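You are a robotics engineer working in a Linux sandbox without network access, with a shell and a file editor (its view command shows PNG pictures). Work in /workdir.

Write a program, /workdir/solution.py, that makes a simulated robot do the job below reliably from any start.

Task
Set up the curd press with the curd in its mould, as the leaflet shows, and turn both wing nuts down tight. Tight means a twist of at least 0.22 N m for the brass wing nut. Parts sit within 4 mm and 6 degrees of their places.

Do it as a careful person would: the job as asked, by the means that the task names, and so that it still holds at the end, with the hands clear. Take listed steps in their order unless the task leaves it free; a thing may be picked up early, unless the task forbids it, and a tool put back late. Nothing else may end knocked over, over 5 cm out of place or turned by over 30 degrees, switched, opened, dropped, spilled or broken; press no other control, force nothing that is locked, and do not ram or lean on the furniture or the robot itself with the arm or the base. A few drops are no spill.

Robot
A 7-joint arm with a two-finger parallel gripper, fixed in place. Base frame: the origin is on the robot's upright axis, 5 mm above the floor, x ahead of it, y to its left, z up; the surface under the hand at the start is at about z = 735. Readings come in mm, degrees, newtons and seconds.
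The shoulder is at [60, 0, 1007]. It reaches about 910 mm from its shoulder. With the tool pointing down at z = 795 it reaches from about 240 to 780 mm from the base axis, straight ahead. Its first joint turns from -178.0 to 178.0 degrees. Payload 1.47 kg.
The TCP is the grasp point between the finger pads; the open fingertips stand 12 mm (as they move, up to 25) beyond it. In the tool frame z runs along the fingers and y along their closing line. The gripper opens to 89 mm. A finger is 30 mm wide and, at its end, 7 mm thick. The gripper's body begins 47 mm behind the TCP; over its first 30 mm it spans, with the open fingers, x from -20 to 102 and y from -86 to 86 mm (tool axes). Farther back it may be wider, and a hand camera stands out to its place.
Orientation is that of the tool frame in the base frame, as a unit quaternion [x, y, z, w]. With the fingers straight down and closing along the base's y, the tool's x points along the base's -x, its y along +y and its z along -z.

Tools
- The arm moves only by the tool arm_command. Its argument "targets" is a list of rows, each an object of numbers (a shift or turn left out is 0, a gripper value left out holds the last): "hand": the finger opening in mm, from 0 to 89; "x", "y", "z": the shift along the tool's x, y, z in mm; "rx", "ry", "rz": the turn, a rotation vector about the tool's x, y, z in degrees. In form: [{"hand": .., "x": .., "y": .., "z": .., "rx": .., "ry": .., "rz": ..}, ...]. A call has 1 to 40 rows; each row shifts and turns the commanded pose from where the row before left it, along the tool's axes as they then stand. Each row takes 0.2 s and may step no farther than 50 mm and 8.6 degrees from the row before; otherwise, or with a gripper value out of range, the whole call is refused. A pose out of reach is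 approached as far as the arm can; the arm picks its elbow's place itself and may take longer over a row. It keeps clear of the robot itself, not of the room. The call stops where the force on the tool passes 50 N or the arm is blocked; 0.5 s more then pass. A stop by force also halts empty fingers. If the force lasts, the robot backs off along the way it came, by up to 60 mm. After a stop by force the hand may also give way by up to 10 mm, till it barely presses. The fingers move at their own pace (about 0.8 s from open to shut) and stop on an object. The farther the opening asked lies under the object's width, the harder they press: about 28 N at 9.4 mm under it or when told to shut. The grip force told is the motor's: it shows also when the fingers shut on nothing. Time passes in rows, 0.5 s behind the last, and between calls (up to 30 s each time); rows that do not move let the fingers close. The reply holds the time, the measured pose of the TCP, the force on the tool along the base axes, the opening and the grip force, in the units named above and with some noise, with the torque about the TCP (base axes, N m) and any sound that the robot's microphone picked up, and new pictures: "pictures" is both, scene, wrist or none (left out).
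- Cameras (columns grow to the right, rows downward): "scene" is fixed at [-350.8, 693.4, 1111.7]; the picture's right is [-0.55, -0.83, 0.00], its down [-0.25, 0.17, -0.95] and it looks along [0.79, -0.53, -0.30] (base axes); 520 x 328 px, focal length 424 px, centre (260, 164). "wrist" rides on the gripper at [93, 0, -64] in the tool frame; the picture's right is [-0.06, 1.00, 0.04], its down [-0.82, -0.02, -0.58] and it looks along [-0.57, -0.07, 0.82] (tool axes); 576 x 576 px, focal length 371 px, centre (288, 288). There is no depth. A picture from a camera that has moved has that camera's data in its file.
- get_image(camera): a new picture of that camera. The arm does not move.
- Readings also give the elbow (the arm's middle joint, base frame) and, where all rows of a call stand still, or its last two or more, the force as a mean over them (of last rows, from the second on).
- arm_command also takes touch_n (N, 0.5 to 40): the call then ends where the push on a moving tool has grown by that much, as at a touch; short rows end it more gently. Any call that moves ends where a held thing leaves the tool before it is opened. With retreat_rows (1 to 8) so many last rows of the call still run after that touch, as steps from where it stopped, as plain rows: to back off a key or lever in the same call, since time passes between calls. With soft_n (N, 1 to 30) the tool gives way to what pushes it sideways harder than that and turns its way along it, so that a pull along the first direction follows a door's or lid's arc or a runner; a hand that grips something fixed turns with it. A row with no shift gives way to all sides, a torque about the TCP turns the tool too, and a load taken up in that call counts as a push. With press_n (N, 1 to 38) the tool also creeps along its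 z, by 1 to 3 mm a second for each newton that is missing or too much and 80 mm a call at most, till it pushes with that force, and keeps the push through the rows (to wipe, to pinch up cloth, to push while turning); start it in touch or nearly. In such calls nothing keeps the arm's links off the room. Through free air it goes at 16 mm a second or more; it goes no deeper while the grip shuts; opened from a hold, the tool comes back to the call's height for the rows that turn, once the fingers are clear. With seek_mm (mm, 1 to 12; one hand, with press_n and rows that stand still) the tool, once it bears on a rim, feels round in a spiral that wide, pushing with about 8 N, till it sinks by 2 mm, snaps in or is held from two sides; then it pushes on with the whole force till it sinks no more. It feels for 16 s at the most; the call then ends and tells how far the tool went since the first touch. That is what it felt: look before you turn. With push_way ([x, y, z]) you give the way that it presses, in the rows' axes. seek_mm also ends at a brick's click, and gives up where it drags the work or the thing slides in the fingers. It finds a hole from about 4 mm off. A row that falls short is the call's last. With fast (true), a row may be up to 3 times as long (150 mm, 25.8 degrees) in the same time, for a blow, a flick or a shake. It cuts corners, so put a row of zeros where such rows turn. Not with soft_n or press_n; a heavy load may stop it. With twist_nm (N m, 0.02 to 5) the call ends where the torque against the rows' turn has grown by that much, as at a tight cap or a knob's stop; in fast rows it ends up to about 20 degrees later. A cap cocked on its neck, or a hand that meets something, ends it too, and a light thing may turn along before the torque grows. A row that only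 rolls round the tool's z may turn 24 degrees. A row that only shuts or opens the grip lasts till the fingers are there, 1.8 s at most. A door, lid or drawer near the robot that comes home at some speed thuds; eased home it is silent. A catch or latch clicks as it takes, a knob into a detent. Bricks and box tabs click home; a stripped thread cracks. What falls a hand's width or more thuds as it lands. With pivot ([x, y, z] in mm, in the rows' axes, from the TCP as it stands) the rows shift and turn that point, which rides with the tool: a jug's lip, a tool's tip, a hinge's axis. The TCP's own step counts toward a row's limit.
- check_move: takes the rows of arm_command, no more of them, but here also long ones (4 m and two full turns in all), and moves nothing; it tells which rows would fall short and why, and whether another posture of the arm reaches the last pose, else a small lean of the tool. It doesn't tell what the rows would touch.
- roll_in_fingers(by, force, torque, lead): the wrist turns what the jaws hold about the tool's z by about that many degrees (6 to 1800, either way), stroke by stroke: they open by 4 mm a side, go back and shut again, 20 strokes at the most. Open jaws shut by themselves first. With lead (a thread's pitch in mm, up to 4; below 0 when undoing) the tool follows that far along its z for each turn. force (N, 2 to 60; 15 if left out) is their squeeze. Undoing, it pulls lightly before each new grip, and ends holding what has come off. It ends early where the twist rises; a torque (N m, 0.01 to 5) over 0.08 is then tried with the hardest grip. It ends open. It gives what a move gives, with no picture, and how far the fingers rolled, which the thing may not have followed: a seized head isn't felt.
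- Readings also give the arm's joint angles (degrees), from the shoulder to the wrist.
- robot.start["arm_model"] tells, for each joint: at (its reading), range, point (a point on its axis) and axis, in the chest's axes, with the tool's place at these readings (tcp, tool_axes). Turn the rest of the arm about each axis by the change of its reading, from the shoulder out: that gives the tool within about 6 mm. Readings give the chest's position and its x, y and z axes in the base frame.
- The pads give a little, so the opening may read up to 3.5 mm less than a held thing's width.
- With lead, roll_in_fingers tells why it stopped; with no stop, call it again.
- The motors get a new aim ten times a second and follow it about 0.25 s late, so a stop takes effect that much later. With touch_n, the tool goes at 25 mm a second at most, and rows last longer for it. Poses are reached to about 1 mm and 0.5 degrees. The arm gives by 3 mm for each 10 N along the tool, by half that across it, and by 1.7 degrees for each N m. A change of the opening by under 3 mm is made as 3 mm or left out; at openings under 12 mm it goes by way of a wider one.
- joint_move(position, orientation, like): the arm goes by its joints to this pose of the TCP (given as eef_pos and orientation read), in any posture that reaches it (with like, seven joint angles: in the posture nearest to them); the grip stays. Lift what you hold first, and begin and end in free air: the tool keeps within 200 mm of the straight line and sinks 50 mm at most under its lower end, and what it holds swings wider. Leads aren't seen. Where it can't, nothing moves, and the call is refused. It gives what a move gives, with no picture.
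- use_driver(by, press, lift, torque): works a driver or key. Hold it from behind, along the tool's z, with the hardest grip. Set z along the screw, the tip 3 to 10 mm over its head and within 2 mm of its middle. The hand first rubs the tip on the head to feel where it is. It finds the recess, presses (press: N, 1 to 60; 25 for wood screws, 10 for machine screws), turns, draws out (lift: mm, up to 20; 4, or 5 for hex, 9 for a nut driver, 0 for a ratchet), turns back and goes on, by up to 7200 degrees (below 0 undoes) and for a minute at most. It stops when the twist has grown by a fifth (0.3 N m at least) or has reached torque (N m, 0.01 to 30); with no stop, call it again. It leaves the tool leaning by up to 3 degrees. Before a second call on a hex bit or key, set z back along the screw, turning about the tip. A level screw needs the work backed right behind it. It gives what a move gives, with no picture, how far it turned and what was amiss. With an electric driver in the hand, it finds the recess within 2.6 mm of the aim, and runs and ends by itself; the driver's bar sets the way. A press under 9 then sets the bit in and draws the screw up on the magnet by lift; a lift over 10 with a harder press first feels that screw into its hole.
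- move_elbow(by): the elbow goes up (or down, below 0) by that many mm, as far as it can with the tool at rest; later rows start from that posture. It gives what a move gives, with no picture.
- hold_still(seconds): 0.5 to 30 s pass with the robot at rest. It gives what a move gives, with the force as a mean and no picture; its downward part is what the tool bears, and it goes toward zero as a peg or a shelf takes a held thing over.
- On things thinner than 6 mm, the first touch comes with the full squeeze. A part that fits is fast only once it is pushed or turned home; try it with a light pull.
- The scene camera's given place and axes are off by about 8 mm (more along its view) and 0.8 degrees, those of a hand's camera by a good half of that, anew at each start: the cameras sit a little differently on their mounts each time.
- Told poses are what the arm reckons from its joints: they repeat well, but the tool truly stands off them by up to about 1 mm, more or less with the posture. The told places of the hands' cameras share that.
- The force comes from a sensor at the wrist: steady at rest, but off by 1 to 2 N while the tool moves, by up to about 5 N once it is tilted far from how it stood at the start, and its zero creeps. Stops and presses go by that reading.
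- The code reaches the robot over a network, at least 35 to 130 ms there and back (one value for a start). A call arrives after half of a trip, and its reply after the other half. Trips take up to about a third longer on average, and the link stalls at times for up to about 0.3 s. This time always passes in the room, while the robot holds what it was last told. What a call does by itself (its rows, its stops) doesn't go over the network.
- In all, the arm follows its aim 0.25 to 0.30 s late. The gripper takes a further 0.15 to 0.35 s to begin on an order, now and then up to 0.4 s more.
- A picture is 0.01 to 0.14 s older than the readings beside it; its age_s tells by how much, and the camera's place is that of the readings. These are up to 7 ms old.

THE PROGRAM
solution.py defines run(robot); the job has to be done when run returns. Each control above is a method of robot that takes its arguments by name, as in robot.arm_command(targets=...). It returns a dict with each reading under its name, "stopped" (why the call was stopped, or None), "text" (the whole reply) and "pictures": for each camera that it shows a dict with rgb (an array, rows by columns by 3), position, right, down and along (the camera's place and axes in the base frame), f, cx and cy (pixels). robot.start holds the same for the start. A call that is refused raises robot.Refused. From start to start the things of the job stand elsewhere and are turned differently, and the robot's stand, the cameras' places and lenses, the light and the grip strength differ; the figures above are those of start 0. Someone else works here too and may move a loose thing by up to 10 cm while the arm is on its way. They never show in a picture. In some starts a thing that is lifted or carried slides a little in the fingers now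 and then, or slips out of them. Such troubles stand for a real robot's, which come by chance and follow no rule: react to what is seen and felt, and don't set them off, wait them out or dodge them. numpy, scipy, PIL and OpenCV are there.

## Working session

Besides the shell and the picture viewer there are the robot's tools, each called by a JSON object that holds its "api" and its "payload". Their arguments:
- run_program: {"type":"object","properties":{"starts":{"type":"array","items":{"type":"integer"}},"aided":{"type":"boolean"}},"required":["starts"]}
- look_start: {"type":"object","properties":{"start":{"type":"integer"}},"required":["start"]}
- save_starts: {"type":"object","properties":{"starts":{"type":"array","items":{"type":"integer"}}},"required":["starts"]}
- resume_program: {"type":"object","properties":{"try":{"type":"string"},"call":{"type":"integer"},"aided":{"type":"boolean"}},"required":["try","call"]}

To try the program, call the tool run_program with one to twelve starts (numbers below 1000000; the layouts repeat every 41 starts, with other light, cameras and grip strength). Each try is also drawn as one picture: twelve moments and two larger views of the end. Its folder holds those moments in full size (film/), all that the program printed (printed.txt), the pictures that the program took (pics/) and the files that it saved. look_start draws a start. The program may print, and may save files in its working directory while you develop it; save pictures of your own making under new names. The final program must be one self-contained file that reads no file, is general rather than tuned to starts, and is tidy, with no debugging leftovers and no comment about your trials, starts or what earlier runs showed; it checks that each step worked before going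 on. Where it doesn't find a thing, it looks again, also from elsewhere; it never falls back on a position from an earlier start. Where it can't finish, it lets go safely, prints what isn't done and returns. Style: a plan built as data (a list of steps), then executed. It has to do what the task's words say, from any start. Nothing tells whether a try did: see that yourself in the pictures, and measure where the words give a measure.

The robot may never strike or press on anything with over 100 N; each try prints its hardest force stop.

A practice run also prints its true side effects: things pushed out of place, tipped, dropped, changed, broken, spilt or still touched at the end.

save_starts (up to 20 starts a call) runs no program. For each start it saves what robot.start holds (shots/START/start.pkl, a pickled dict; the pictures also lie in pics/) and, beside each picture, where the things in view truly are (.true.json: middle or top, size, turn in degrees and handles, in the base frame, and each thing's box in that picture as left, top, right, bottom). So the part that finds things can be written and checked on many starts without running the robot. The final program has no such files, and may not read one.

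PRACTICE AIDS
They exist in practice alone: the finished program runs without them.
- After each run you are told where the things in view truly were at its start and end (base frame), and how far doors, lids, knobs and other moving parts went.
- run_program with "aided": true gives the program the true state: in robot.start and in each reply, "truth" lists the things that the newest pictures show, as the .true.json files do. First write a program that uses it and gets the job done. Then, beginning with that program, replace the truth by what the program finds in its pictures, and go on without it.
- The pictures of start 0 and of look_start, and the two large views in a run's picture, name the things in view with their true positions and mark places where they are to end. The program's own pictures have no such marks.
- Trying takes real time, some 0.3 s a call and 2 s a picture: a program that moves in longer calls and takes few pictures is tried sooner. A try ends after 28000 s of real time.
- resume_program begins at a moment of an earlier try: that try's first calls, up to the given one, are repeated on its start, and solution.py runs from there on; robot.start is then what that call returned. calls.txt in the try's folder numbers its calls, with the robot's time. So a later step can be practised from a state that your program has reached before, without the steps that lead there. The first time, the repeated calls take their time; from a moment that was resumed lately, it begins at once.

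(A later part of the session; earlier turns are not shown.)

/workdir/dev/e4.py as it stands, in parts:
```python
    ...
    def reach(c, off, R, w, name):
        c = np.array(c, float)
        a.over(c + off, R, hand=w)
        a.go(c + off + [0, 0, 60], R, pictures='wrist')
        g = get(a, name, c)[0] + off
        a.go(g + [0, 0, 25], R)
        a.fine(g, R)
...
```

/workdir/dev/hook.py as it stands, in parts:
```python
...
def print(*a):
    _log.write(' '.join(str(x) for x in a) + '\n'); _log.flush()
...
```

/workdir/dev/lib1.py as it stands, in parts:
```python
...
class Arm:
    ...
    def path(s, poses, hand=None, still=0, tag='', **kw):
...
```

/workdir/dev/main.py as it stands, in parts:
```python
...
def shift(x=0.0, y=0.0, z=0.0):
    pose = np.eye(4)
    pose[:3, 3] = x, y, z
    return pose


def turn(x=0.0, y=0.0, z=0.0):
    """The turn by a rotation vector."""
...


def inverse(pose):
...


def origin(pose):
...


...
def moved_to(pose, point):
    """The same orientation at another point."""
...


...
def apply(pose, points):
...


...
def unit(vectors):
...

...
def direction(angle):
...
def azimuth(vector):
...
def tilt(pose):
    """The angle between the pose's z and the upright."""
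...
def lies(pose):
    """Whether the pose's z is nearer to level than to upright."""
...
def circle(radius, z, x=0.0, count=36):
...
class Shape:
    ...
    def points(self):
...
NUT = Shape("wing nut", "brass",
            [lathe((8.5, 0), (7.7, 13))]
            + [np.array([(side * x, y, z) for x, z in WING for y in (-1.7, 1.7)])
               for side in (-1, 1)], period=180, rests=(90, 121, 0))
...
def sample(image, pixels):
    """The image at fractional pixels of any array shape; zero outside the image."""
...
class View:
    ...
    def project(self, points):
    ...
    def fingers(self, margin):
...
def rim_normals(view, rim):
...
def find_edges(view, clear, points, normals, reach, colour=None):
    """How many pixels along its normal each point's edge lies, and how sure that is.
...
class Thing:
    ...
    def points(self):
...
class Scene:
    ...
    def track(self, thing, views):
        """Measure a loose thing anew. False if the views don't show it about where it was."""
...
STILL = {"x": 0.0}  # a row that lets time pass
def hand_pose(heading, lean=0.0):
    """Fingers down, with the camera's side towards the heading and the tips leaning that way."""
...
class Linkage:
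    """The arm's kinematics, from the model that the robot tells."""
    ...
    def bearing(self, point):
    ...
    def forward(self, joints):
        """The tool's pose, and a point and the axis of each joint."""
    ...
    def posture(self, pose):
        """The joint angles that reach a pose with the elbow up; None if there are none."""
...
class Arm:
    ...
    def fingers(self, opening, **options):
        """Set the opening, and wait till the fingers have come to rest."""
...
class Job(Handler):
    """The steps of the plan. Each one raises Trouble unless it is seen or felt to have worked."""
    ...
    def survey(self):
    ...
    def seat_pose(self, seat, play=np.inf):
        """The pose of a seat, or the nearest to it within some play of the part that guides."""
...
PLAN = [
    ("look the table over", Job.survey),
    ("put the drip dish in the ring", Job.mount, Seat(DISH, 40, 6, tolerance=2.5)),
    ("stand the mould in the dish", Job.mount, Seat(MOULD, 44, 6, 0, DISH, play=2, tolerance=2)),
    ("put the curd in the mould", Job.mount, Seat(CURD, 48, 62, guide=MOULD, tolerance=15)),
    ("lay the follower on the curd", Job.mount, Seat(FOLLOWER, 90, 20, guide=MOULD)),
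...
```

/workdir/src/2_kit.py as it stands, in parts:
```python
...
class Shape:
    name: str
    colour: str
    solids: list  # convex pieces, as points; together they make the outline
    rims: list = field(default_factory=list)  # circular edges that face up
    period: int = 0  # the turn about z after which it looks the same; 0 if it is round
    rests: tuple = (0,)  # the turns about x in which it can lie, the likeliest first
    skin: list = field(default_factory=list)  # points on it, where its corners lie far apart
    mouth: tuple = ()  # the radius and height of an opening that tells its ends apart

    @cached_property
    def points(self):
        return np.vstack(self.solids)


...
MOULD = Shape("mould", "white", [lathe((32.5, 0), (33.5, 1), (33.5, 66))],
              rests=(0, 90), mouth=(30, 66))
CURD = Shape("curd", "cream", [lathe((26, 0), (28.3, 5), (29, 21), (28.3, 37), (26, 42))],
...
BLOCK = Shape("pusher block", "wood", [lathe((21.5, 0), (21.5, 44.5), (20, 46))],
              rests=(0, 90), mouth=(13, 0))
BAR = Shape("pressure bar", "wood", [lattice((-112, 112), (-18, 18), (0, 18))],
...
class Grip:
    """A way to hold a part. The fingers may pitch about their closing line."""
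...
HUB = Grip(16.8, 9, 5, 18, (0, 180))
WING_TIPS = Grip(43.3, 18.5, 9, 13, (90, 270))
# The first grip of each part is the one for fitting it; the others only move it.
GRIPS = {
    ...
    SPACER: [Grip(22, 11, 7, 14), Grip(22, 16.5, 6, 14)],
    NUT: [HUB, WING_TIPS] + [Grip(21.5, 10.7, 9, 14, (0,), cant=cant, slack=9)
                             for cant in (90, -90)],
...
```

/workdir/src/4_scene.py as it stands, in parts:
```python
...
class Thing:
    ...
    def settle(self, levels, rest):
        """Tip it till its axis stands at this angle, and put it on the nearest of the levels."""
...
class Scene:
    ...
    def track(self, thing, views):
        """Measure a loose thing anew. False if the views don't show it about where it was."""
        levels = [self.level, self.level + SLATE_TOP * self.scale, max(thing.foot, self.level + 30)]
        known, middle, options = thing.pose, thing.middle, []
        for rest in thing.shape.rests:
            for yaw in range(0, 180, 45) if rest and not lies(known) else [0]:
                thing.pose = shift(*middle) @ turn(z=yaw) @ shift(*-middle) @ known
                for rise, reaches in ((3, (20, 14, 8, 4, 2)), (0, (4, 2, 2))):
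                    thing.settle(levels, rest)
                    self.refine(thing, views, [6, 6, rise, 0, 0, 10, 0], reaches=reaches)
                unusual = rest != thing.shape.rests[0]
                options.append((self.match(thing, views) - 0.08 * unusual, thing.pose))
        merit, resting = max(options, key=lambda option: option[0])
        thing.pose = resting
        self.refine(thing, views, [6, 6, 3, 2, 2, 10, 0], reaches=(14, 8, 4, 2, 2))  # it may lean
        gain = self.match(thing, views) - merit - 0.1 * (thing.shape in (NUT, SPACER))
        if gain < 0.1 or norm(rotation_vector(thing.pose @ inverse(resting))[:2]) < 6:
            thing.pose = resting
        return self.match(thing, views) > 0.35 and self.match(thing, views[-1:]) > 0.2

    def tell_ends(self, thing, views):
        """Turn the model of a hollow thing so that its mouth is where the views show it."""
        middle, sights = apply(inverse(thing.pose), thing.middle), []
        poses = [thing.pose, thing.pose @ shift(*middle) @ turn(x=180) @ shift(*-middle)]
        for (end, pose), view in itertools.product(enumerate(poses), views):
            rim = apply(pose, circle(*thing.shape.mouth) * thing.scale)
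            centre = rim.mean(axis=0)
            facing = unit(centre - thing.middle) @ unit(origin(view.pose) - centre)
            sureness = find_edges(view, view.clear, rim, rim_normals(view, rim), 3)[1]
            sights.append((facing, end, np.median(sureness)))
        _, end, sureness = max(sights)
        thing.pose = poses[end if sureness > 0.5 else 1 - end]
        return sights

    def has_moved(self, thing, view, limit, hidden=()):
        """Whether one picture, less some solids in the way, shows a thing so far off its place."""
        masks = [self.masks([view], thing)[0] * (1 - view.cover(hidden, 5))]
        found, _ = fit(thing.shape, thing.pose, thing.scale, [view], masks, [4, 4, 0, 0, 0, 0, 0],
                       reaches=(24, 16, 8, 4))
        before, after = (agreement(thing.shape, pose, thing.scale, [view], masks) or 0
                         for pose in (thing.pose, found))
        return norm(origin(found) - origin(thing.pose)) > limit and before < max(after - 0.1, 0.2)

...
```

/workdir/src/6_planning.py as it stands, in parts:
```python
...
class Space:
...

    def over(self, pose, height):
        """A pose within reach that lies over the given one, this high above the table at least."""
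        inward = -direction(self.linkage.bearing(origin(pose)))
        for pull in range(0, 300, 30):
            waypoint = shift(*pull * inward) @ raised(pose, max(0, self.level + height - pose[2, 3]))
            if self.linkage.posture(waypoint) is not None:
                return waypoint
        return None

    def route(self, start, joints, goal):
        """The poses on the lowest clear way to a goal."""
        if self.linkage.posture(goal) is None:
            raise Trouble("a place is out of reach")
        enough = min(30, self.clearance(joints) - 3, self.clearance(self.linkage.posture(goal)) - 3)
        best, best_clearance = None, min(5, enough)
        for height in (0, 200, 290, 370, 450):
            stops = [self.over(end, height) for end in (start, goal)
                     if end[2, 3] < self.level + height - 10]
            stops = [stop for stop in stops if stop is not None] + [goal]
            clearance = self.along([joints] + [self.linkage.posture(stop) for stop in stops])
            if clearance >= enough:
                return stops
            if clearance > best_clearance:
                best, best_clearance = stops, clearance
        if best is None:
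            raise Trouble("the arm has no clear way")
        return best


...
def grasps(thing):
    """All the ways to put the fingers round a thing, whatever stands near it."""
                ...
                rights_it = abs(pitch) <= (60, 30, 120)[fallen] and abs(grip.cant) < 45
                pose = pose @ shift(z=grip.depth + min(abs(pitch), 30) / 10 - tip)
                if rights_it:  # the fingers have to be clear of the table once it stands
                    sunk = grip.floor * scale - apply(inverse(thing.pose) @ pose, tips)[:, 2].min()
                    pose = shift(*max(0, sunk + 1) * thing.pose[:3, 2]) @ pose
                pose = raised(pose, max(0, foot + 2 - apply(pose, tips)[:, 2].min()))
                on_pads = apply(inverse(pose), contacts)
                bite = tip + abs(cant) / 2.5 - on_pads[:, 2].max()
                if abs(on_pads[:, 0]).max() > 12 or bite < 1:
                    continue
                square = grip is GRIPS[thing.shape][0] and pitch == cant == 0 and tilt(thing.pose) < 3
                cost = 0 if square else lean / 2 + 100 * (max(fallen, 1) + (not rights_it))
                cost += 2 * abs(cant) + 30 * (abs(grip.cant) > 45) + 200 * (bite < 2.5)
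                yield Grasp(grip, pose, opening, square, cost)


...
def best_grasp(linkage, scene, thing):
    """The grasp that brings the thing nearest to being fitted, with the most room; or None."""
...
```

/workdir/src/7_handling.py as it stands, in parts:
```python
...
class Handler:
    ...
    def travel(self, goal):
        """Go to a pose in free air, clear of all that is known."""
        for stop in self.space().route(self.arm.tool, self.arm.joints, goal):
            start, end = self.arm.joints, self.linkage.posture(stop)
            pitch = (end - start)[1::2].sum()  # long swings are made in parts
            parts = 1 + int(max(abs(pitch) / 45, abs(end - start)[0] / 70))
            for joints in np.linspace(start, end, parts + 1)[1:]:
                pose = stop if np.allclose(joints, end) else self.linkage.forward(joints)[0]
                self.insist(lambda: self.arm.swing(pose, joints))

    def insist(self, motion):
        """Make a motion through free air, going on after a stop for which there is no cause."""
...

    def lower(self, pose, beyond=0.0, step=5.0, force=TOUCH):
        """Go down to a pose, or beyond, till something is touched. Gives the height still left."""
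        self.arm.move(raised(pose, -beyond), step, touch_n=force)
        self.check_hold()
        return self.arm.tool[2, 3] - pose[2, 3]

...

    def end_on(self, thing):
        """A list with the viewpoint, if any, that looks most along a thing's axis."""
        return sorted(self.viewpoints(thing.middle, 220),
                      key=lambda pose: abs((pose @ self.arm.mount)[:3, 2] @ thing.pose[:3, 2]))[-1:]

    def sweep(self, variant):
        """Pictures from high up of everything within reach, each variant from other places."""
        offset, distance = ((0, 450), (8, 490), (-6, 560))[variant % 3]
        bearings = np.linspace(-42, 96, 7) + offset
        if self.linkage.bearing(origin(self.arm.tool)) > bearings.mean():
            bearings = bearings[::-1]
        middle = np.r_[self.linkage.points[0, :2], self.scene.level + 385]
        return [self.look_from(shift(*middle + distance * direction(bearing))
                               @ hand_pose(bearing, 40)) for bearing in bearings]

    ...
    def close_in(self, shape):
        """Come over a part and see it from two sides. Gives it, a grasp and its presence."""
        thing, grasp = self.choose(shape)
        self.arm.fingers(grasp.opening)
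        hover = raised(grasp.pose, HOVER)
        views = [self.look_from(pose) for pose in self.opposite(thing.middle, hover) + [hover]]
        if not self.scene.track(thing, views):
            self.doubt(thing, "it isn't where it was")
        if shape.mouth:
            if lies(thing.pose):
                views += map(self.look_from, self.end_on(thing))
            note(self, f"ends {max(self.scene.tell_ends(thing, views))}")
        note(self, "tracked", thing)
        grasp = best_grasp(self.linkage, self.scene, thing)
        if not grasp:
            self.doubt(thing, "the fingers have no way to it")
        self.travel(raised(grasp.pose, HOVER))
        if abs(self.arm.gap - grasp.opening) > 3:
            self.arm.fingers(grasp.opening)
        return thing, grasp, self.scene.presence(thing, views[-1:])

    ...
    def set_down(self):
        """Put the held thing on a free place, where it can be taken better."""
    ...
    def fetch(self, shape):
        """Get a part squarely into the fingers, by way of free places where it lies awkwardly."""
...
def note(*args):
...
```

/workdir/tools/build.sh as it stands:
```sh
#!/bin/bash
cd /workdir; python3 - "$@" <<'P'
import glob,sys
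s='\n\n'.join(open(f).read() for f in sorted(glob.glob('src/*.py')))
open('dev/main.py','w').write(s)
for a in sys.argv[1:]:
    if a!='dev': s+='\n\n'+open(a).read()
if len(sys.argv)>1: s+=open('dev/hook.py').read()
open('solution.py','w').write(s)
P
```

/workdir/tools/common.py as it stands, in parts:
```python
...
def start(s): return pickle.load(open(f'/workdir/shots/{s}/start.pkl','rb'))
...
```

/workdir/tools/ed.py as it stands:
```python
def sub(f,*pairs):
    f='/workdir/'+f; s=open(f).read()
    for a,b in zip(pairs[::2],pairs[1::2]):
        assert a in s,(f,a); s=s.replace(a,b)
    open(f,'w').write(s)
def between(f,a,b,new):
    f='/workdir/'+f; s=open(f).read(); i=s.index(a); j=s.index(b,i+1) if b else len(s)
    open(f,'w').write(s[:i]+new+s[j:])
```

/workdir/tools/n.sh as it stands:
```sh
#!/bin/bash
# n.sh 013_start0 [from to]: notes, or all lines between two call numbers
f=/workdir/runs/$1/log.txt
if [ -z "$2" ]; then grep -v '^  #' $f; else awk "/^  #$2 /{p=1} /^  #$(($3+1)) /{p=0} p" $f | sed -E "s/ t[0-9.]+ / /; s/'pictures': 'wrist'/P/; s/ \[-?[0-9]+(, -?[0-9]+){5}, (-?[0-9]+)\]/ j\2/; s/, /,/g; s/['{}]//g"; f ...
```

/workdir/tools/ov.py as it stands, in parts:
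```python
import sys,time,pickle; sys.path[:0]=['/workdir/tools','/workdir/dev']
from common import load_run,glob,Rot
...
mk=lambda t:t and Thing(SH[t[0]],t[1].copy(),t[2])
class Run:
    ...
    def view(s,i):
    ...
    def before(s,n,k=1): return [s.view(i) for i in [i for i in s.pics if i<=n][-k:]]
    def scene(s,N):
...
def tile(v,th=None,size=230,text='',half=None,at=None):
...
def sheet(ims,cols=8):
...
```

View /workdir/pics/a.png

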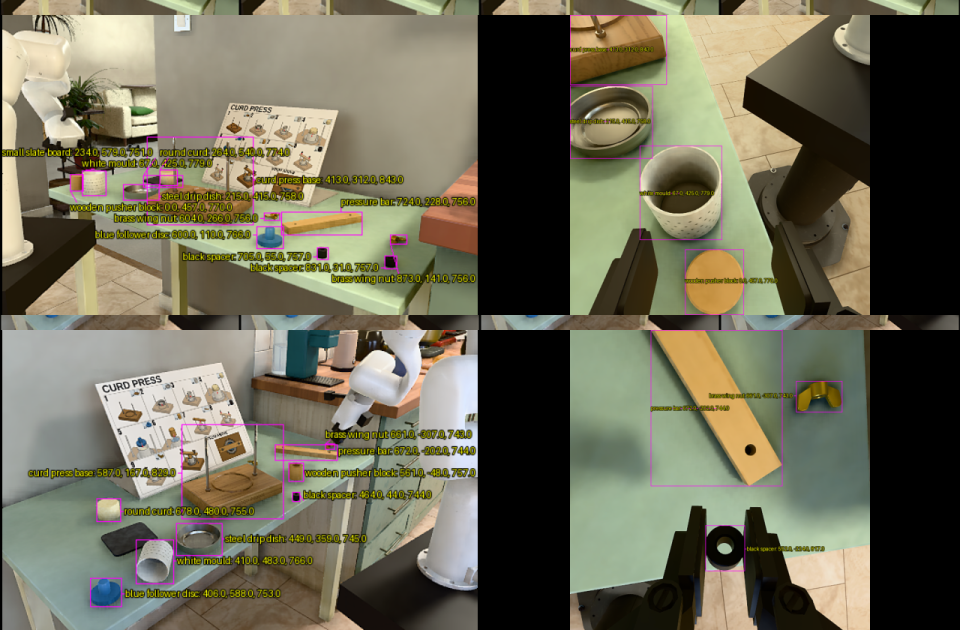

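```bash
cd /workdir && python3 - <<'E'
import sys; sys.path.insert(0,'/workdir/tools')
from ed import *
sub('src/7_handling.py','self.insist(lambda: self.arm.swing(pose, joints))\n','''self.insist(lambda: self.swing(pose, joints))

    def swing(self, pose, joints):
        """Go to a posture by the joints or, where that is refused, by rows along the same way."""
        try:
            return self.arm.swing(pose, joints)
        except self.arm.robot.Refused:
            way = [self.linkage.forward(between)[0]
                   for between in np.linspace(self.arm.joints, joints, 5)[1:-1]]
            return all(map(self.arm.move, way + [pose]))
''')
E
tools/build.sh dev/e7.py; cat > /tmp/m.py <<'E'
import sys; sys.path.insert(0,'/workdir/tools')
from ov import *
ims=[]
def meas(t,v):
    m=apply(inverse(t.pose),t.middle); best=None
    for pose in (t.pose,t.pose@shift(*m)@turn(x=180)@shift(*-m)):
        r,z=t.shape.mouth; rim=apply(pose,circle(r,z)*t.scale); c=rim.mean(0); f=unit(c-t.middle)@unit(origin(v.pose)-c)
        if best is None or f>best[0]:
            R=t.shape.points[:,0].max(); disc=np.vstack([circle(q,z) for q in R*np.sqrt(np.linspace(.02,.78,12))])
            lum=sample(v.tones,v.project(apply(pose,disc*t.scale)))[:,2]
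            best=(f,np.median(find_edges(v,v.clear,rim,rim_normals(v,rim),3)[1]),np.ptp(np.percentile(lum,[10,90])))
    return best
for r in sys.argv[1:]:
  R=Run(r)
  for N in R.notes:
    if N['text']=='round':
        S,t=R.scene(N); vs=R.before(N['n'],5); S.track(t,vs)
        for v in vs: ims.append(tile(v,t,200,'f%.2f e%.2f s%.2f'%meas(t,v)))
sheet(ims,8)
if len(sys.argv)<3:
 D={}
 for d in sorted(glob.glob('/workdir/runs/01[678]*')):
    R=Run(d.split('/')[-1])
    for N in R.notes:
        if N['text']=='tracked' and N['thing'][0] in('mould','pusher block') and '17_start5' not in d:
            t=mk(N['thing']); D.setdefault(t.shape.name,[]).extend(meas(t,v) for v in R.before(N['n'],2))
 np.set_printoptions(precision=2)
 for k,v in D.items(): print(k,len(v),np.percentile(v,[0,5,50,95,100],axis=0).T)
E
python3 /tmp/m.py 019_start5
```

```text
mould 52 [[0.71 0.8  0.87 0.96 0.99]
 [0.4  0.49 0.9  1.   1.  ]
 [1.18 1.25 1.63 1.84 1.93]]
pusher block 72 [[0.78 0.83 0.9  0.99 1.  ]
 [0.08 0.1  0.14 0.27 0.32]
 [0.05 0.05 0.07 0.11 0.14]]
```

View /workdir/pics/a.png

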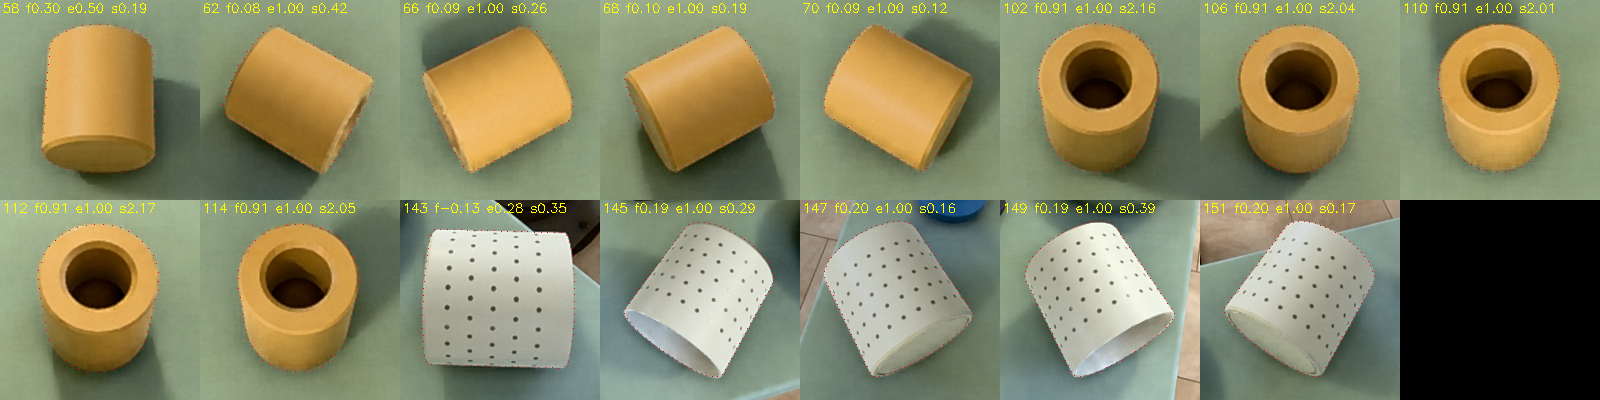

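```bash
cd /workdir && python3 - <<'E'
import sys; sys.path.insert(0,'/workdir/tools')
from ed import *
sub('src/2_kit.py','    mouth: tuple = ()  # the radius and height of an opening that tells its ends apart','    hollow: str = ""  # which of two like ends is open','mouth=(30, 66)','hollow="top"','mouth=(13, 0)','hollow="bottom"')
between('src/4_scene.py','    def tell_ends','    def has_moved','''    def upside_down(self, thing, view):
        """Whether a standing, hollow thing has the wrong end up. The open end is partly dark."""
        radius, _, height = thing.shape.points.max(axis=0) * thing.scale
        face = np.vstack([circle(radius * share, height) for share in (0.2, 0.4, 0.7, 0.85)])
        light = sample(view.tones, view.project(apply(thing.pose, face)))[:, 2]
        return (np.ptp(np.percentile(light, (10, 90))) > 0.65) != (thing.shape.hollow == "top")

''')
sub('src/4_scene.py','''            thing.pose = resting
        return''','''            thing.pose = resting
        if thing.shape.hollow and not lies(thing.pose) and self.upside_down(thing, views[-1]):
            thing.settle(levels, 180)
        return''')
between('src/7_handling.py','    def end_on','    def sweep','')
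between('src/7_handling.py','        if shape.mouth:','        note(self, "tracked"','')
E
tools/build.sh dev; cat > /tmp/m.py <<'E'
import sys; sys.path.insert(0,'/workdir/tools')
from ov import *
for d in sorted(glob.glob('/workdir/runs/01[6789]*')):
    R=Run(d.split('/')[-1]); o=[]
    for N in R.notes:
        if N['text'] in('tracked','round') and N['thing'][0] in('mould','pusher block') and not ('018' in d and len(o)>2):
            S,t=R.scene(N); S.track(t,R.before(N['n'],2)); o.append(f"{t.shape.name[0]}{tilt(t.pose):.0f}")
    print(d[-11:],*o,end='; ')
E
python3 /tmp/m.py; tools/n.sh 019_start5 149 153 | cut -c1-100
```

```text
016_start14 m0 p0 p0; 016_start16 m0 m0 m0 p0; /016_start2 m0 m0 p0 p0 p0; 016_start20 m0 p0; 016_start22 m0 p0 p0; /016_start4 m0 m0 p0; 017_start10 m0 p0; 017_start11 m0 p0 p0; 017_start12 m0 p0; 017_start13 m0 p0; 017_start24 m0 p0; 017_start26; /017_start3 m0 p0 p0; /017_start5 m0 p0 p90 p90; /017_start6 m0 p0; /017_start7 m0 p0; /017_start8 m0 p0; /017_start9 m0 p0; 018_start24 p0 p0 p0; 018_start26 p0 p0 p0; /018_start5 p0 p0 p0; /018_start8 p0 p0 p0; 019_start26; /019_start5 p0 p90 p90 p180 m0 m90; /019_start8;  #149 a [415.4,487.8,910.2] F [0.15,-0.02,-0.52] Tz 0.01 gap 88.8 0.0 j-58 P 
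 #150 j [413.0,479.0,910.8] F [0.2,0.2,-0.2] Tz 0.0 gap 88.8 0.1 j59 
 #151 a [413.0,478.8,910.7] F [0.07,0.18,-0.46] Tz 0.0 gap 88.8 0.0 j59 P 
N#151 round mould [411.7 484.2 766.7] foot 0.0 tilt 90 s 0.928 ERR [1.7 1.2 8.7] truetilt 90
== spacer 90
 #152 a [413.0,478.8,910.7] F [0.04,0.14,-0.52] Tz 0.0 gap 33.9 0.0 j59 
 #153 j [412.8,478.7,1026.1] F [0.6,0.1,-0.6] Tz 0.02 gap 33.9 0.1 j59 
```

{"api": "resume_program", "payload": {"try": "019_start5", "call": 151, "aided": true}}

```text
start 5: the program ran to its end; ended at 1827 s after 712 calls; force stops 1, the hardest at 50 N; side effects: none; picture: runs/021_start5/film.png
truly, at the start (base frame, mm): curd press base middle [587.0, 167.0, 829.0], turned -90.0 degrees; steel drip dish middle [449.0, 359.0, 745.0], turned -74.0 degrees; white mould middle [441.0, 494.0, 766.0], turned -57.0 degrees; round curd middle [678.0, 480.0, 755.0], turned -178.0 degrees; blue follower disc middle [406.0, 588.0, 753.0], turned -168.0 degrees; wooden pusher block middle [566.0, -137.0, 757.0], turned 107.0 degrees; pressure bar middle [672.0, -202.0, 744.0], turned 37.0 degrees; black spacer middle [659.0, -94.0, 744.0], turned -112.0 degrees; black spacer middle [464.0, 44.0, 744.0], turned -21.0 degrees; brass wing nut middle [707.0, -4.0, 743.0], turned -179.0 degrees; brass wing nut middle [661.0, -307.0, 743.0], turned -78.0 degrees; small slate board middle [553.0, 480.0, 738.0], turned -89.0 degrees
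truly, at the end (base frame, mm): curd press base middle [587.0, 167.0, 829.0], turned -90.0 degrees; steel drip dish middle [588.0, 167.0, 783.0], turned -77.0 degrees; white mould middle [588.0, 168.0, 807.0], turned 124.0 degrees; blue follower disc middle [588.0, 167.0, 836.0], turned -176.0 degrees; wooden pusher block middle [588.0, 167.0, 851.0], turned -143.0 degrees; pressure bar middle [588.0, 167.0, 881.0], turned 90.0 degrees; black spacer middle [588.0, 88.0, 897.0], turned -53.0 degrees; black spacer middle [587.0, 245.0, 898.0], turned 166.0 degrees; brass wing nut middle [705.0, 40.0, 742.0], turned -179.0 degrees; brass wing nut middle [588.0, 88.0, 916.0], turned -26.0 degrees; leaflet middle [842.0, 176.0, 878.0], turned -81.0 degrees
truly, parts that move: baking counter top first drawer slides from 0 (shut) to 435 (open) mm: 0 at the start, 0 to 0 on the way, 0 at the end; baking counter second first drawer slides from 0 (shut) to 435 (open) mm: 0 at the start, 0 to 0 on the way, 0 at the end
```

```bash
cd /workdir; ls runs | tail -1; tools/c.sh 021 | cut -c1-420
```

```text
021_start5
## 021_start5

 look the table over;
 put the drip dish in the ring;40 T;44 G;52 left 1.5 held tt1;63 fitted off 1.7 match 0.944 0.957;
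 stand the mould in the dish;70 T t90 ERR [0. -0.3 8.4] tt90;74 G ERR [0.2 -0.1 8.4] tt90;76 R tt1;85 T;89 G;97 left 1.4 held;106 fitted off 0.9 match 0.715 0.498;
 put the curd in the mould;113 T ERR [0.2 1.1 6.];120 G ERR [0.3 0.1 5.9];122 R ERR [0.6 0.5 5.5];131 T;137 G;145 left -0.3 held;154 fitted off 3.7 match 0.164 0.497;
 lay the follower on the curd;161 T;165 G;173 left 3.6 held ERR [-0.1 0.2 3.2];180 fitted off 1.2 match 0.656 0.919;
 set the pusher block over the knob;187 T t180 tt180;194 G tt180;200 R ERR [4.5 3.7 2.3] tt90;212 T t90 tt90;216 G tt90;221 R;230 T;233 doubt ERR [27.3 -51.7 0.4];259 T;263 G;271 left 5.1 held ERR [0.7 0.2 3.7] tt1;278 fitted off 0.8 match 0.598 0.973;
 slide the bar over the rods;284 T yaw -0.4;288 G yaw -0.3;296 left 2.0 held yaw 0.2 tt1;303 fitted off 0.8 match 0.502 0.950 yaw 0.2;
 put on the first spacer;309 T;313 G;321 left -0.5 held tt1;328 fitted off 0.9 match 0.748 0.744;
 put on the second spacer;336 T;340 G;347 left -0.6 held;354 fitted off 0.5 match 0.776 0.740;
 put on the first wing nut;361 T t90 yaw -0.3 tt90;367 G yaw -0.4 tt90;put on the first wing nut: the wing nut slipped out of the fingers;395 T t90 yaw 0.1 tt90;399 G ERR [4.2 -1.8 3.5] yaw 16.0 tt94;401 R ERR [3.2 -3.1 3.1] yaw 15.9 tt93;411 T t90 ERR [0.5 -0.8 4.4] yaw 2.9 tt90;415 G ERR [1. -0. 4.4] yaw 3.3 tt90;REFUSED joint_move [440. -119.9 1025.4] [-26. -42. 0. 162. -92. 4. 95.] it found no way there; nothing 
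 run the first wing nut down;516 run 1800 0.01;
 put on the second wing nut;525 T t121 ERR [0.5 0.6 5.4] yaw 0.2 tt121;525 doubt t121 ERR [0.5 0.6 5.4] yaw 0.2 tt121;put on the second wing nut: the wing nut wasn't taken: the fingers have no way to it;546 doubt t121 ERR [0.6 0.3 4.9] yaw -0.3 tt121;put on the second wing nut: the wing nut wasn't taken: the fingers have no way to it;567 doubt t121 ERR [0.5 0.6 5.2] yaw -0.4 tt121;put on the second wing nut: the wing
 let go;Not done: put on the second wing nut; run the second wing nut down; tighten both wing nuts evenly;
```

```bash
cd /workdir
tools/c.sh 021 | grep 'on the first wing' | cut -c330-1500; grep -nE 'REFUSED|force on the tool' runs/021_start5/log.txt | cut -c1-200; tools/n.sh 021_start5 415 426 | cut -c1-140;  grep -E '^  #(41[5-9]|42[0-4]) ' runs/021_start5/log.txt | grep -oE '\[-?[0-9]+(, -?[0-9]+){6}\]' | tr '\n' ' '
```

```text
t_move [440. -119.9 1025.4] [-26. -42. 0. 162. -92. 4. 95.] it found no way there; nothing moved;REFUSED joint_move [530.2 -245.7 1236.6] [-62. -29. 27. 129. -64. 7. 76.] it found no way there; nothing moved;REFUSED joint_move [544.4 -365.8 1237.1] [-47. -3. 18. 98. -43. 47. 51.] it found no way there; nothing moved;REFUSED joint_move [564.7 -331.4 1111.9] [-33. 23. 9. 66. -21. 87. 25.] it found no way there; nothing moved;434 R yaw 10.7 tt4;443 T yaw 0.9;447 G yaw 0.8 tt1;454 left -0.5 held yaw 0.3;
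277:  #232 a t794.8 [453.1, 369.5, 790.8] F [0.8, -0.2, -0.2] Tz 0.02 gap 57.7 0.1 [44, 27, 0, 111, 0, 41, -1] {'touch_n': 4.0} stopped in row 17: the force on the tool passed its limit at 50 N (the r
502:REFUSED joint_move [ 440.  -119.9 1025.4] [-26. -42.   0. 162. -92.   4.  95.] it found no way there; nothing moved
507:REFUSED joint_move [ 530.2 -245.7 1236.6] [-62. -29.  27. 129. -64.   7.  76.] it found no way there; nothing moved
512:REFUSED joint_move [ 544.4 -365.8 1237.1] [-47.  -3.  18.  98. -43.  47.  51.] it found no way there; nothing moved
517:REFUSED joint_move [ 564.7 -331.4 1111.9] [-33.  23.   9.  66. -21.  87.  25.] it found no way there; nothing moved
 #415 a [555.3,-155.8,762.4] F [-1.32,-0.57,-0.26] Tz 0.18 gap 40.0 26.4 j4 
N#415 gripped held ERR [1. -0. 4.4] yaw 3.3 truetilt 90
 #416 a [554.4,-156.0,847.5] F [-1.5,-0.8,-0.5] Tz 0.19 gap 40.0 27.7 j0 
REFUSED joint_move [440. -119.9 1025.4] [-26. -42. 0. 162. -92. 4. 95.] it found no way there; nothing moved
 #417 a [584.7,-82.2,921.0] F [-1.6,-0.7,-1.5] Tz 0.13 gap 40.0 26.9 j20 
 #418 a [553.7,-38.6,971.2] F [-1.2,-0.2,-1.1] Tz 0.04 gap 40.0 26.9 j47 
 #419 a [496.9,-50.8,992.7] F [-1.3,-0.8,-1.1] Tz 0.12 gap 40.0 27.1 j48 
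 #420 a [440.2,-119.9,1026.1] F [-1.3,-0.6,-0.6] Tz 0.17 gap 40.0 27.0 j101 
REFUSED joint_move [530.2 -245.7 1236.6] [-62. -29. 27. 129. -64. 7. 76.] it found no way there; nothing moved
 #421 a [477.9,-144.6,1090.6] F [-1.6,-0.7,0.2] Tz 0.24 gap 40.0 27.2 j101 
 #422 a [502.5,-175.8,1149.1] F [-1.6,-1.5,-0.3] Tz 0.31 gap 40.0 26.1 j101 
 #423 a [520.8,-208.7,1199.0] F [-1.8,-1.1,-0.4] Tz 0.26 gap 40.0 26.9 j126 
 #424 a [530.4,-244.5,1237.0] F [-1.0,-1.3,0.7] Tz 0.26 gap 40.0 26.9 j141 
REFUSED joint_move [544.4 -365.8 1237.1] [-47. -3. 18. 98. -43. 47. 51.] it found no way there; nothing moved
 #425 a [540.7,-239.2,1382.1] F [-2.3,-1.6,0.5] Tz 0.39 gap 40.0 26.9 j128 
 #426 a [516.5,-291.0,1438.5] F [-1.2,-1.5,0.2] Tz 0.28 gap 40.0 26.7 j158 
[-5, 46, 0, 141, 22, -67, 4] [-4, 27, -1, 149, 25, -56, 0] [-14, 10, 5, 152, -1, -42, 20] [-17, -7, 1, 155, -33, -26, 47] [-14, -26, -1, 163, -37, -10, 48] [-76, -54, 36, 160, -85, -32, 101] [-79, -50, 37, 150, -83, -27, 101] [-83, -47, 38, 142, -81, -23, 101] [-95, -46, 44, 125, -100, -24, 126] [-113, -49, 50, 111, -107, -32, 141] 
```

```bash
cd /workdir && python3 - <<'E'
import sys; sys.path.insert(0,'/workdir/tools')
from ed import *
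between('src/6_planning.py','    def over(self','    def route','''    def over(self, pose, height):
        """A pose this high above the table over the given one, or as near to that as is in reach.

        It keeps the lean, unless the forearm would have to roll far for it.
        """
        inward = -direction(self.linkage.bearing(origin(pose)))
        attitudes = (pose, hand_pose(azimuth(pose[:3, 1]) + 90))
        for pull, attitude in itertools.product(range(0, 300, 30), attitudes):
            waypoint = moved_to(attitude, np.r_[pose[:2, 3], self.level + height] + pull * inward)
            joints = self.linkage.posture(waypoint)
            if joints is not None and abs(joints[4]) < 35:
                return waypoint
        return None

''')
sub('src/6_planning.py','bite < 1:','bite < 0.5:')
sub('src/7_handling.py','step=5.0, force','step=3.0, force')
E
cat > dev/e9.py <<'E'
def run(robot):
    robot.start=robot.arm_command(targets=[STILL],pictures='wrist')|{'arm_model':robot.start.get('arm_model')}
    job=Job(robot); job.arm.fingers(89); job.survey(); S=job.scene
    S.loose=[t for t in S.loose if t.shape is NUT]; S.fitted=[Thing(s[2].shape,job.seat_pose(s[2]),S.scale) for s in PLAN[1:10]]
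    job.fetch(NUT); note(job,'fetched'); job.set_down()
E
tools/build.sh dev/e9.py; cat > /tmp/b.py <<'E'
import sys; sys.path.insert(0,'/workdir/tools')
from ov import *
R=Run('021_start5'); N=[N for N in R.notes if N['n']==525][0]; L=Linkage(R.calls[0][2]); S,t=R.scene(N)
print(tilt(t.pose),t.pose[2,0],[(round(g.cost),round(180-tilt(g.pose))) for g in grasps(t)]); g=best_grasp(L,S,t); print(g and (g.cost,g.grip))
E
python3 /tmp/b.py; sed -n '1p;516p' runs/021_start5/calls.txt; wc -l runs/021_start5/calls.txt; grep -h 'tilt 12' runs/01[4-7]*/log.txt | grep -E 'tracked|gripped' | cut -c1-150
```

```text
121.0 1.181320679838478e-18 [(402, 4), (400, 1), (400, 1), (402, 4)]
None
1 0.9 s arm_command
516 1088.6 s arm_command
859 runs/021_start5/calls.txt
N#412 tracked wing nut [838.1  42.3 757.1] foot 0.0 tilt 90 s 1.069 ERR [-0.9  0.3  6. ] yaw -0.7 truetilt 121
N#428 tracked wing nut [834.1  50.5 757.1] foot 0.0 tilt 90 s 1.069 ERR [-0.9 -0.5  6. ] yaw -1.1 truetilt 121
N#444 tracked wing nut [829.3  57.4 757.1] foot 0.0 tilt 90 s 1.069 ERR [-0.7 -0.6  6. ] yaw -3.1 truetilt 121
N#146 tracked curd [666.7 331.9 759.3] foot -0.4 tilt 12 s 1.043 ERR [-1.3  0.9  1.2] yaw -0.0 truetilt 7
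N#489 tracked wing nut [469.8 297.8 739.8] foot 0.0 tilt 121 s 1.051 ERR [ 1.8 -0.2  1. ] yaw -0.4 truetilt 90
```

```bash
cd /workdir && python3 - <<'E'
import sys; sys.path.insert(0,'/workdir/tools')
from ed import *
between('src/2_kit.py','    NUT: [HUB',None,'''    NUT: [HUB, WING_TIPS, *NUT_ENDS],
}
''')
sub('src/2_kit.py','# The first grip of each','''NUT_ENDS = [Grip(width, height, 9, 14, (0, 180), cant=cant, slack=width - 12.5)
            for width, height, cant in ((21.5, 10.7, 90), (23.5, 8.6, 59), (23.5, 8.6, -59))]
# The first grip of each''')
E
tools/build.sh dev/e9.py; python3 /tmp/b.py; grep -E '^  #517 ' runs/021_start5/log.txt | cut -c1-60; sed -n '662,666p' runs/021_start5/calls.txt
```

```text
121.0 1.181320679838478e-18 [(402, 4), (400, 1), (400, 1), (402, 4), (230, 0), (255, 10), (255, 10), (270, 16), (270, 16), (232, 5), (256, 11), (256, 11), (270, 17), (270, 17), (235, 10), (457, 14), (457, 14), (471, 19), (471, 19), (238, 15), (459, 18), (459, 18), (473, 22), (473, 22), (440, 20), (461, 22), (461, 22), (475, 25), (475, 25), (442, 25), (463, 27), (463, 27), (477, 29), (477, 29), (445, 30), (466, 31), (466, 31), (479, 34), (479, 34), (448, 35), (468, 36), (468, 36), (481, 38), (481, 38), (450, 40), (471, 41), (471, 41), (283, 43), (283, 43), (252, 45), (273, 46), (273, 46), (255, 50), (275, 51), (275, 51), (258, 55), (260, 60), (260, 60), (258, 55), (255, 50), (275, 51), (275, 51), (252, 45), (273, 46), (273, 46), (450, 40), (471, 41), (471, 41), (283, 43), (283, 43), (448, 35), (468, 36), (468, 36), (481, 38), (481, 38), (445, 30), (466, 31), (466, 31), (479, 34), (479, 34), (442, 25), (463, 27), (463, 27), (477, 29), (477, 29), (440, 20), (461, 22), (461, 22), (475, 25), (475, 25), (238, 15), (459, 18), (459, 18), (473, 22), (473, 22), (235, 10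), (457, 14), (457, 14), (471, 19), (471, 19), (232, 5), (256, 11), (256, 11), (270, 17), (270, 17), (230, 0), (255, 10), (255, 10), (270, 16), (270, 16), (232, 5), (256, 11), (256, 11), (270, 17), (270, 17), (235, 10), (457, 14), (457, 14), (471, 19), (471, 19), (238, 15), (459, 18), (459, 18), (473, 22), (473, 22), (440, 20), (461, 22), (461, 22), (475, 25), (475, 25), (442, 25), (463, 27), (463, 27), (477, 29), (477, 29), (445, 30), (466, 31), (466, 31), (479, 34), (479, 34), (448, 35), (468, 36), (468, 36), (481, 38), (481, 38), (450, 40), (471, 41), (471, 41), (283, 43), (283, 43), (252, 45), (273, 46), (273, 46), (255, 50), (275, 51), (275, 51), (258, 55), (260, 60), (260, 60), (258, 55), (255, 50), (275, 51), (275, 51), (252, 45), (273, 46), (273, 46), (450, 40), (471, 41), (471, 41), (283, 43), (283, 43), (448, 35), (468, 36), (468, 36), (481, 38), (481, 38), (445, 30), (466, 31), (466, 31), (479, 34), (479, 34), (442, 25), (463, 27), (463, 27), (477, 29), (477, 29), (440, 20), (461, 22), (461, 22), (475, 25), (475, 25), (238, 15), (459, 18), (459, 18), (473, 22), (473, 22), (235, 10), (457, 14), (457, 14), (471, 19), (471, 19), (232, 5), (256, 11), (256, 11), (270, 17), (270, 17)]
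(np.float64(234.76185928054693), Grip(width=23.5, height=8.6, depth=9, room=14, headings=(0, 180), floor=0.0, aside=0.0, along=0.0, cant=59, slack=11.0))
  #517 a t1462.9 [588.1, 87.8, 934.9] F [0.38, 0.58, -0.76] 
662 1438.2 s arm_command
663 1441.1 s arm_command
664 1442.3 s arm_command
665 1444.8 s arm_command
666 1453.4 s arm_command
```

{"api": "resume_program", "payload": {"try": "021_start5", "call": 670, "aided": true}}

```text
start 5: the program ran to its end; ended at 1677 s after 86 calls; force stops 0; side effects: none; picture: runs/022_start5/film.png
truly, at the start (base frame, mm): curd press base middle [587.0, 167.0, 829.0], turned -90.0 degrees; steel drip dish middle [449.0, 359.0, 745.0], turned -74.0 degrees; white mould middle [441.0, 494.0, 766.0], turned -57.0 degrees; round curd middle [678.0, 480.0, 755.0], turned -178.0 degrees; blue follower disc middle [406.0, 588.0, 753.0], turned -168.0 degrees; wooden pusher block middle [566.0, -137.0, 757.0], turned 107.0 degrees; pressure bar middle [672.0, -202.0, 744.0], turned 37.0 degrees; black spacer middle [659.0, -94.0, 744.0], turned -112.0 degrees; black spacer middle [464.0, 44.0, 744.0], turned -21.0 degrees; brass wing nut middle [707.0, -4.0, 743.0], turned -179.0 degrees; brass wing nut middle [661.0, -307.0, 743.0], turned -78.0 degrees; small slate board middle [553.0, 480.0, 738.0], turned -89.0 degrees
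truly, at the end (base frame, mm): curd press base middle [587.0, 167.0, 829.0], turned -90.0 degrees; steel drip dish middle [588.0, 168.0, 783.0], turned -77.0 degrees; white mould middle [588.0, 167.0, 807.0], turned 123.0 degrees; blue follower disc middle [588.0, 167.0, 836.0], turned 177.0 degrees; pressure bar middle [674.0, -206.0, 744.0], turned 34.0 degrees; black spacer middle [588.0, 88.0, 781.0], turned -67.0 degrees; black spacer middle [491.0, -8.0, 744.0], turned -20.0 degrees; brass wing nut middle [565.0, -181.0, 746.0], turned 160.0 degrees; brass wing nut middle [588.0, 88.0, 916.0], turned -27.0 degrees; yellow mug middle [632.0, -489.0, 954.0], turned -99.0 degrees; leaflet middle [842.0, 176.0, 878.0], turned -81.0 degrees
truly, parts that move: baking counter top first drawer slides from 0 (shut) to 435 (open) mm: 0 at the start, 0 to 0 on the way, 0 at the end; baking counter second first drawer slides from 0 (shut) to 435 (open) mm: 0 at the start, 0 to 0 on the way, 0 at the end
```

```bash
cd /workdir; tools/c.sh 022 | cut -c1-900
```

```text
## 022_start5
41 T t90 ERR [0.2 -0.5 4.7] yaw -1.3 tt90;45 G ERR [-0.7 0.6 4.6] yaw -0.4 tt90;47 R ERR [-0.1 0.2 4.6] yaw -0.9 tt90;57 T t90 ERR [0.8 -1. 4.7] yaw 3.3 tt90;61 G ERR [0.8 -0. 4.8] yaw 2.2 tt90;67 R yaw 15.5 tt3;76 T;80 G tt1;81 fetched held tt1;82 R yaw 0.3 tt1;
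```

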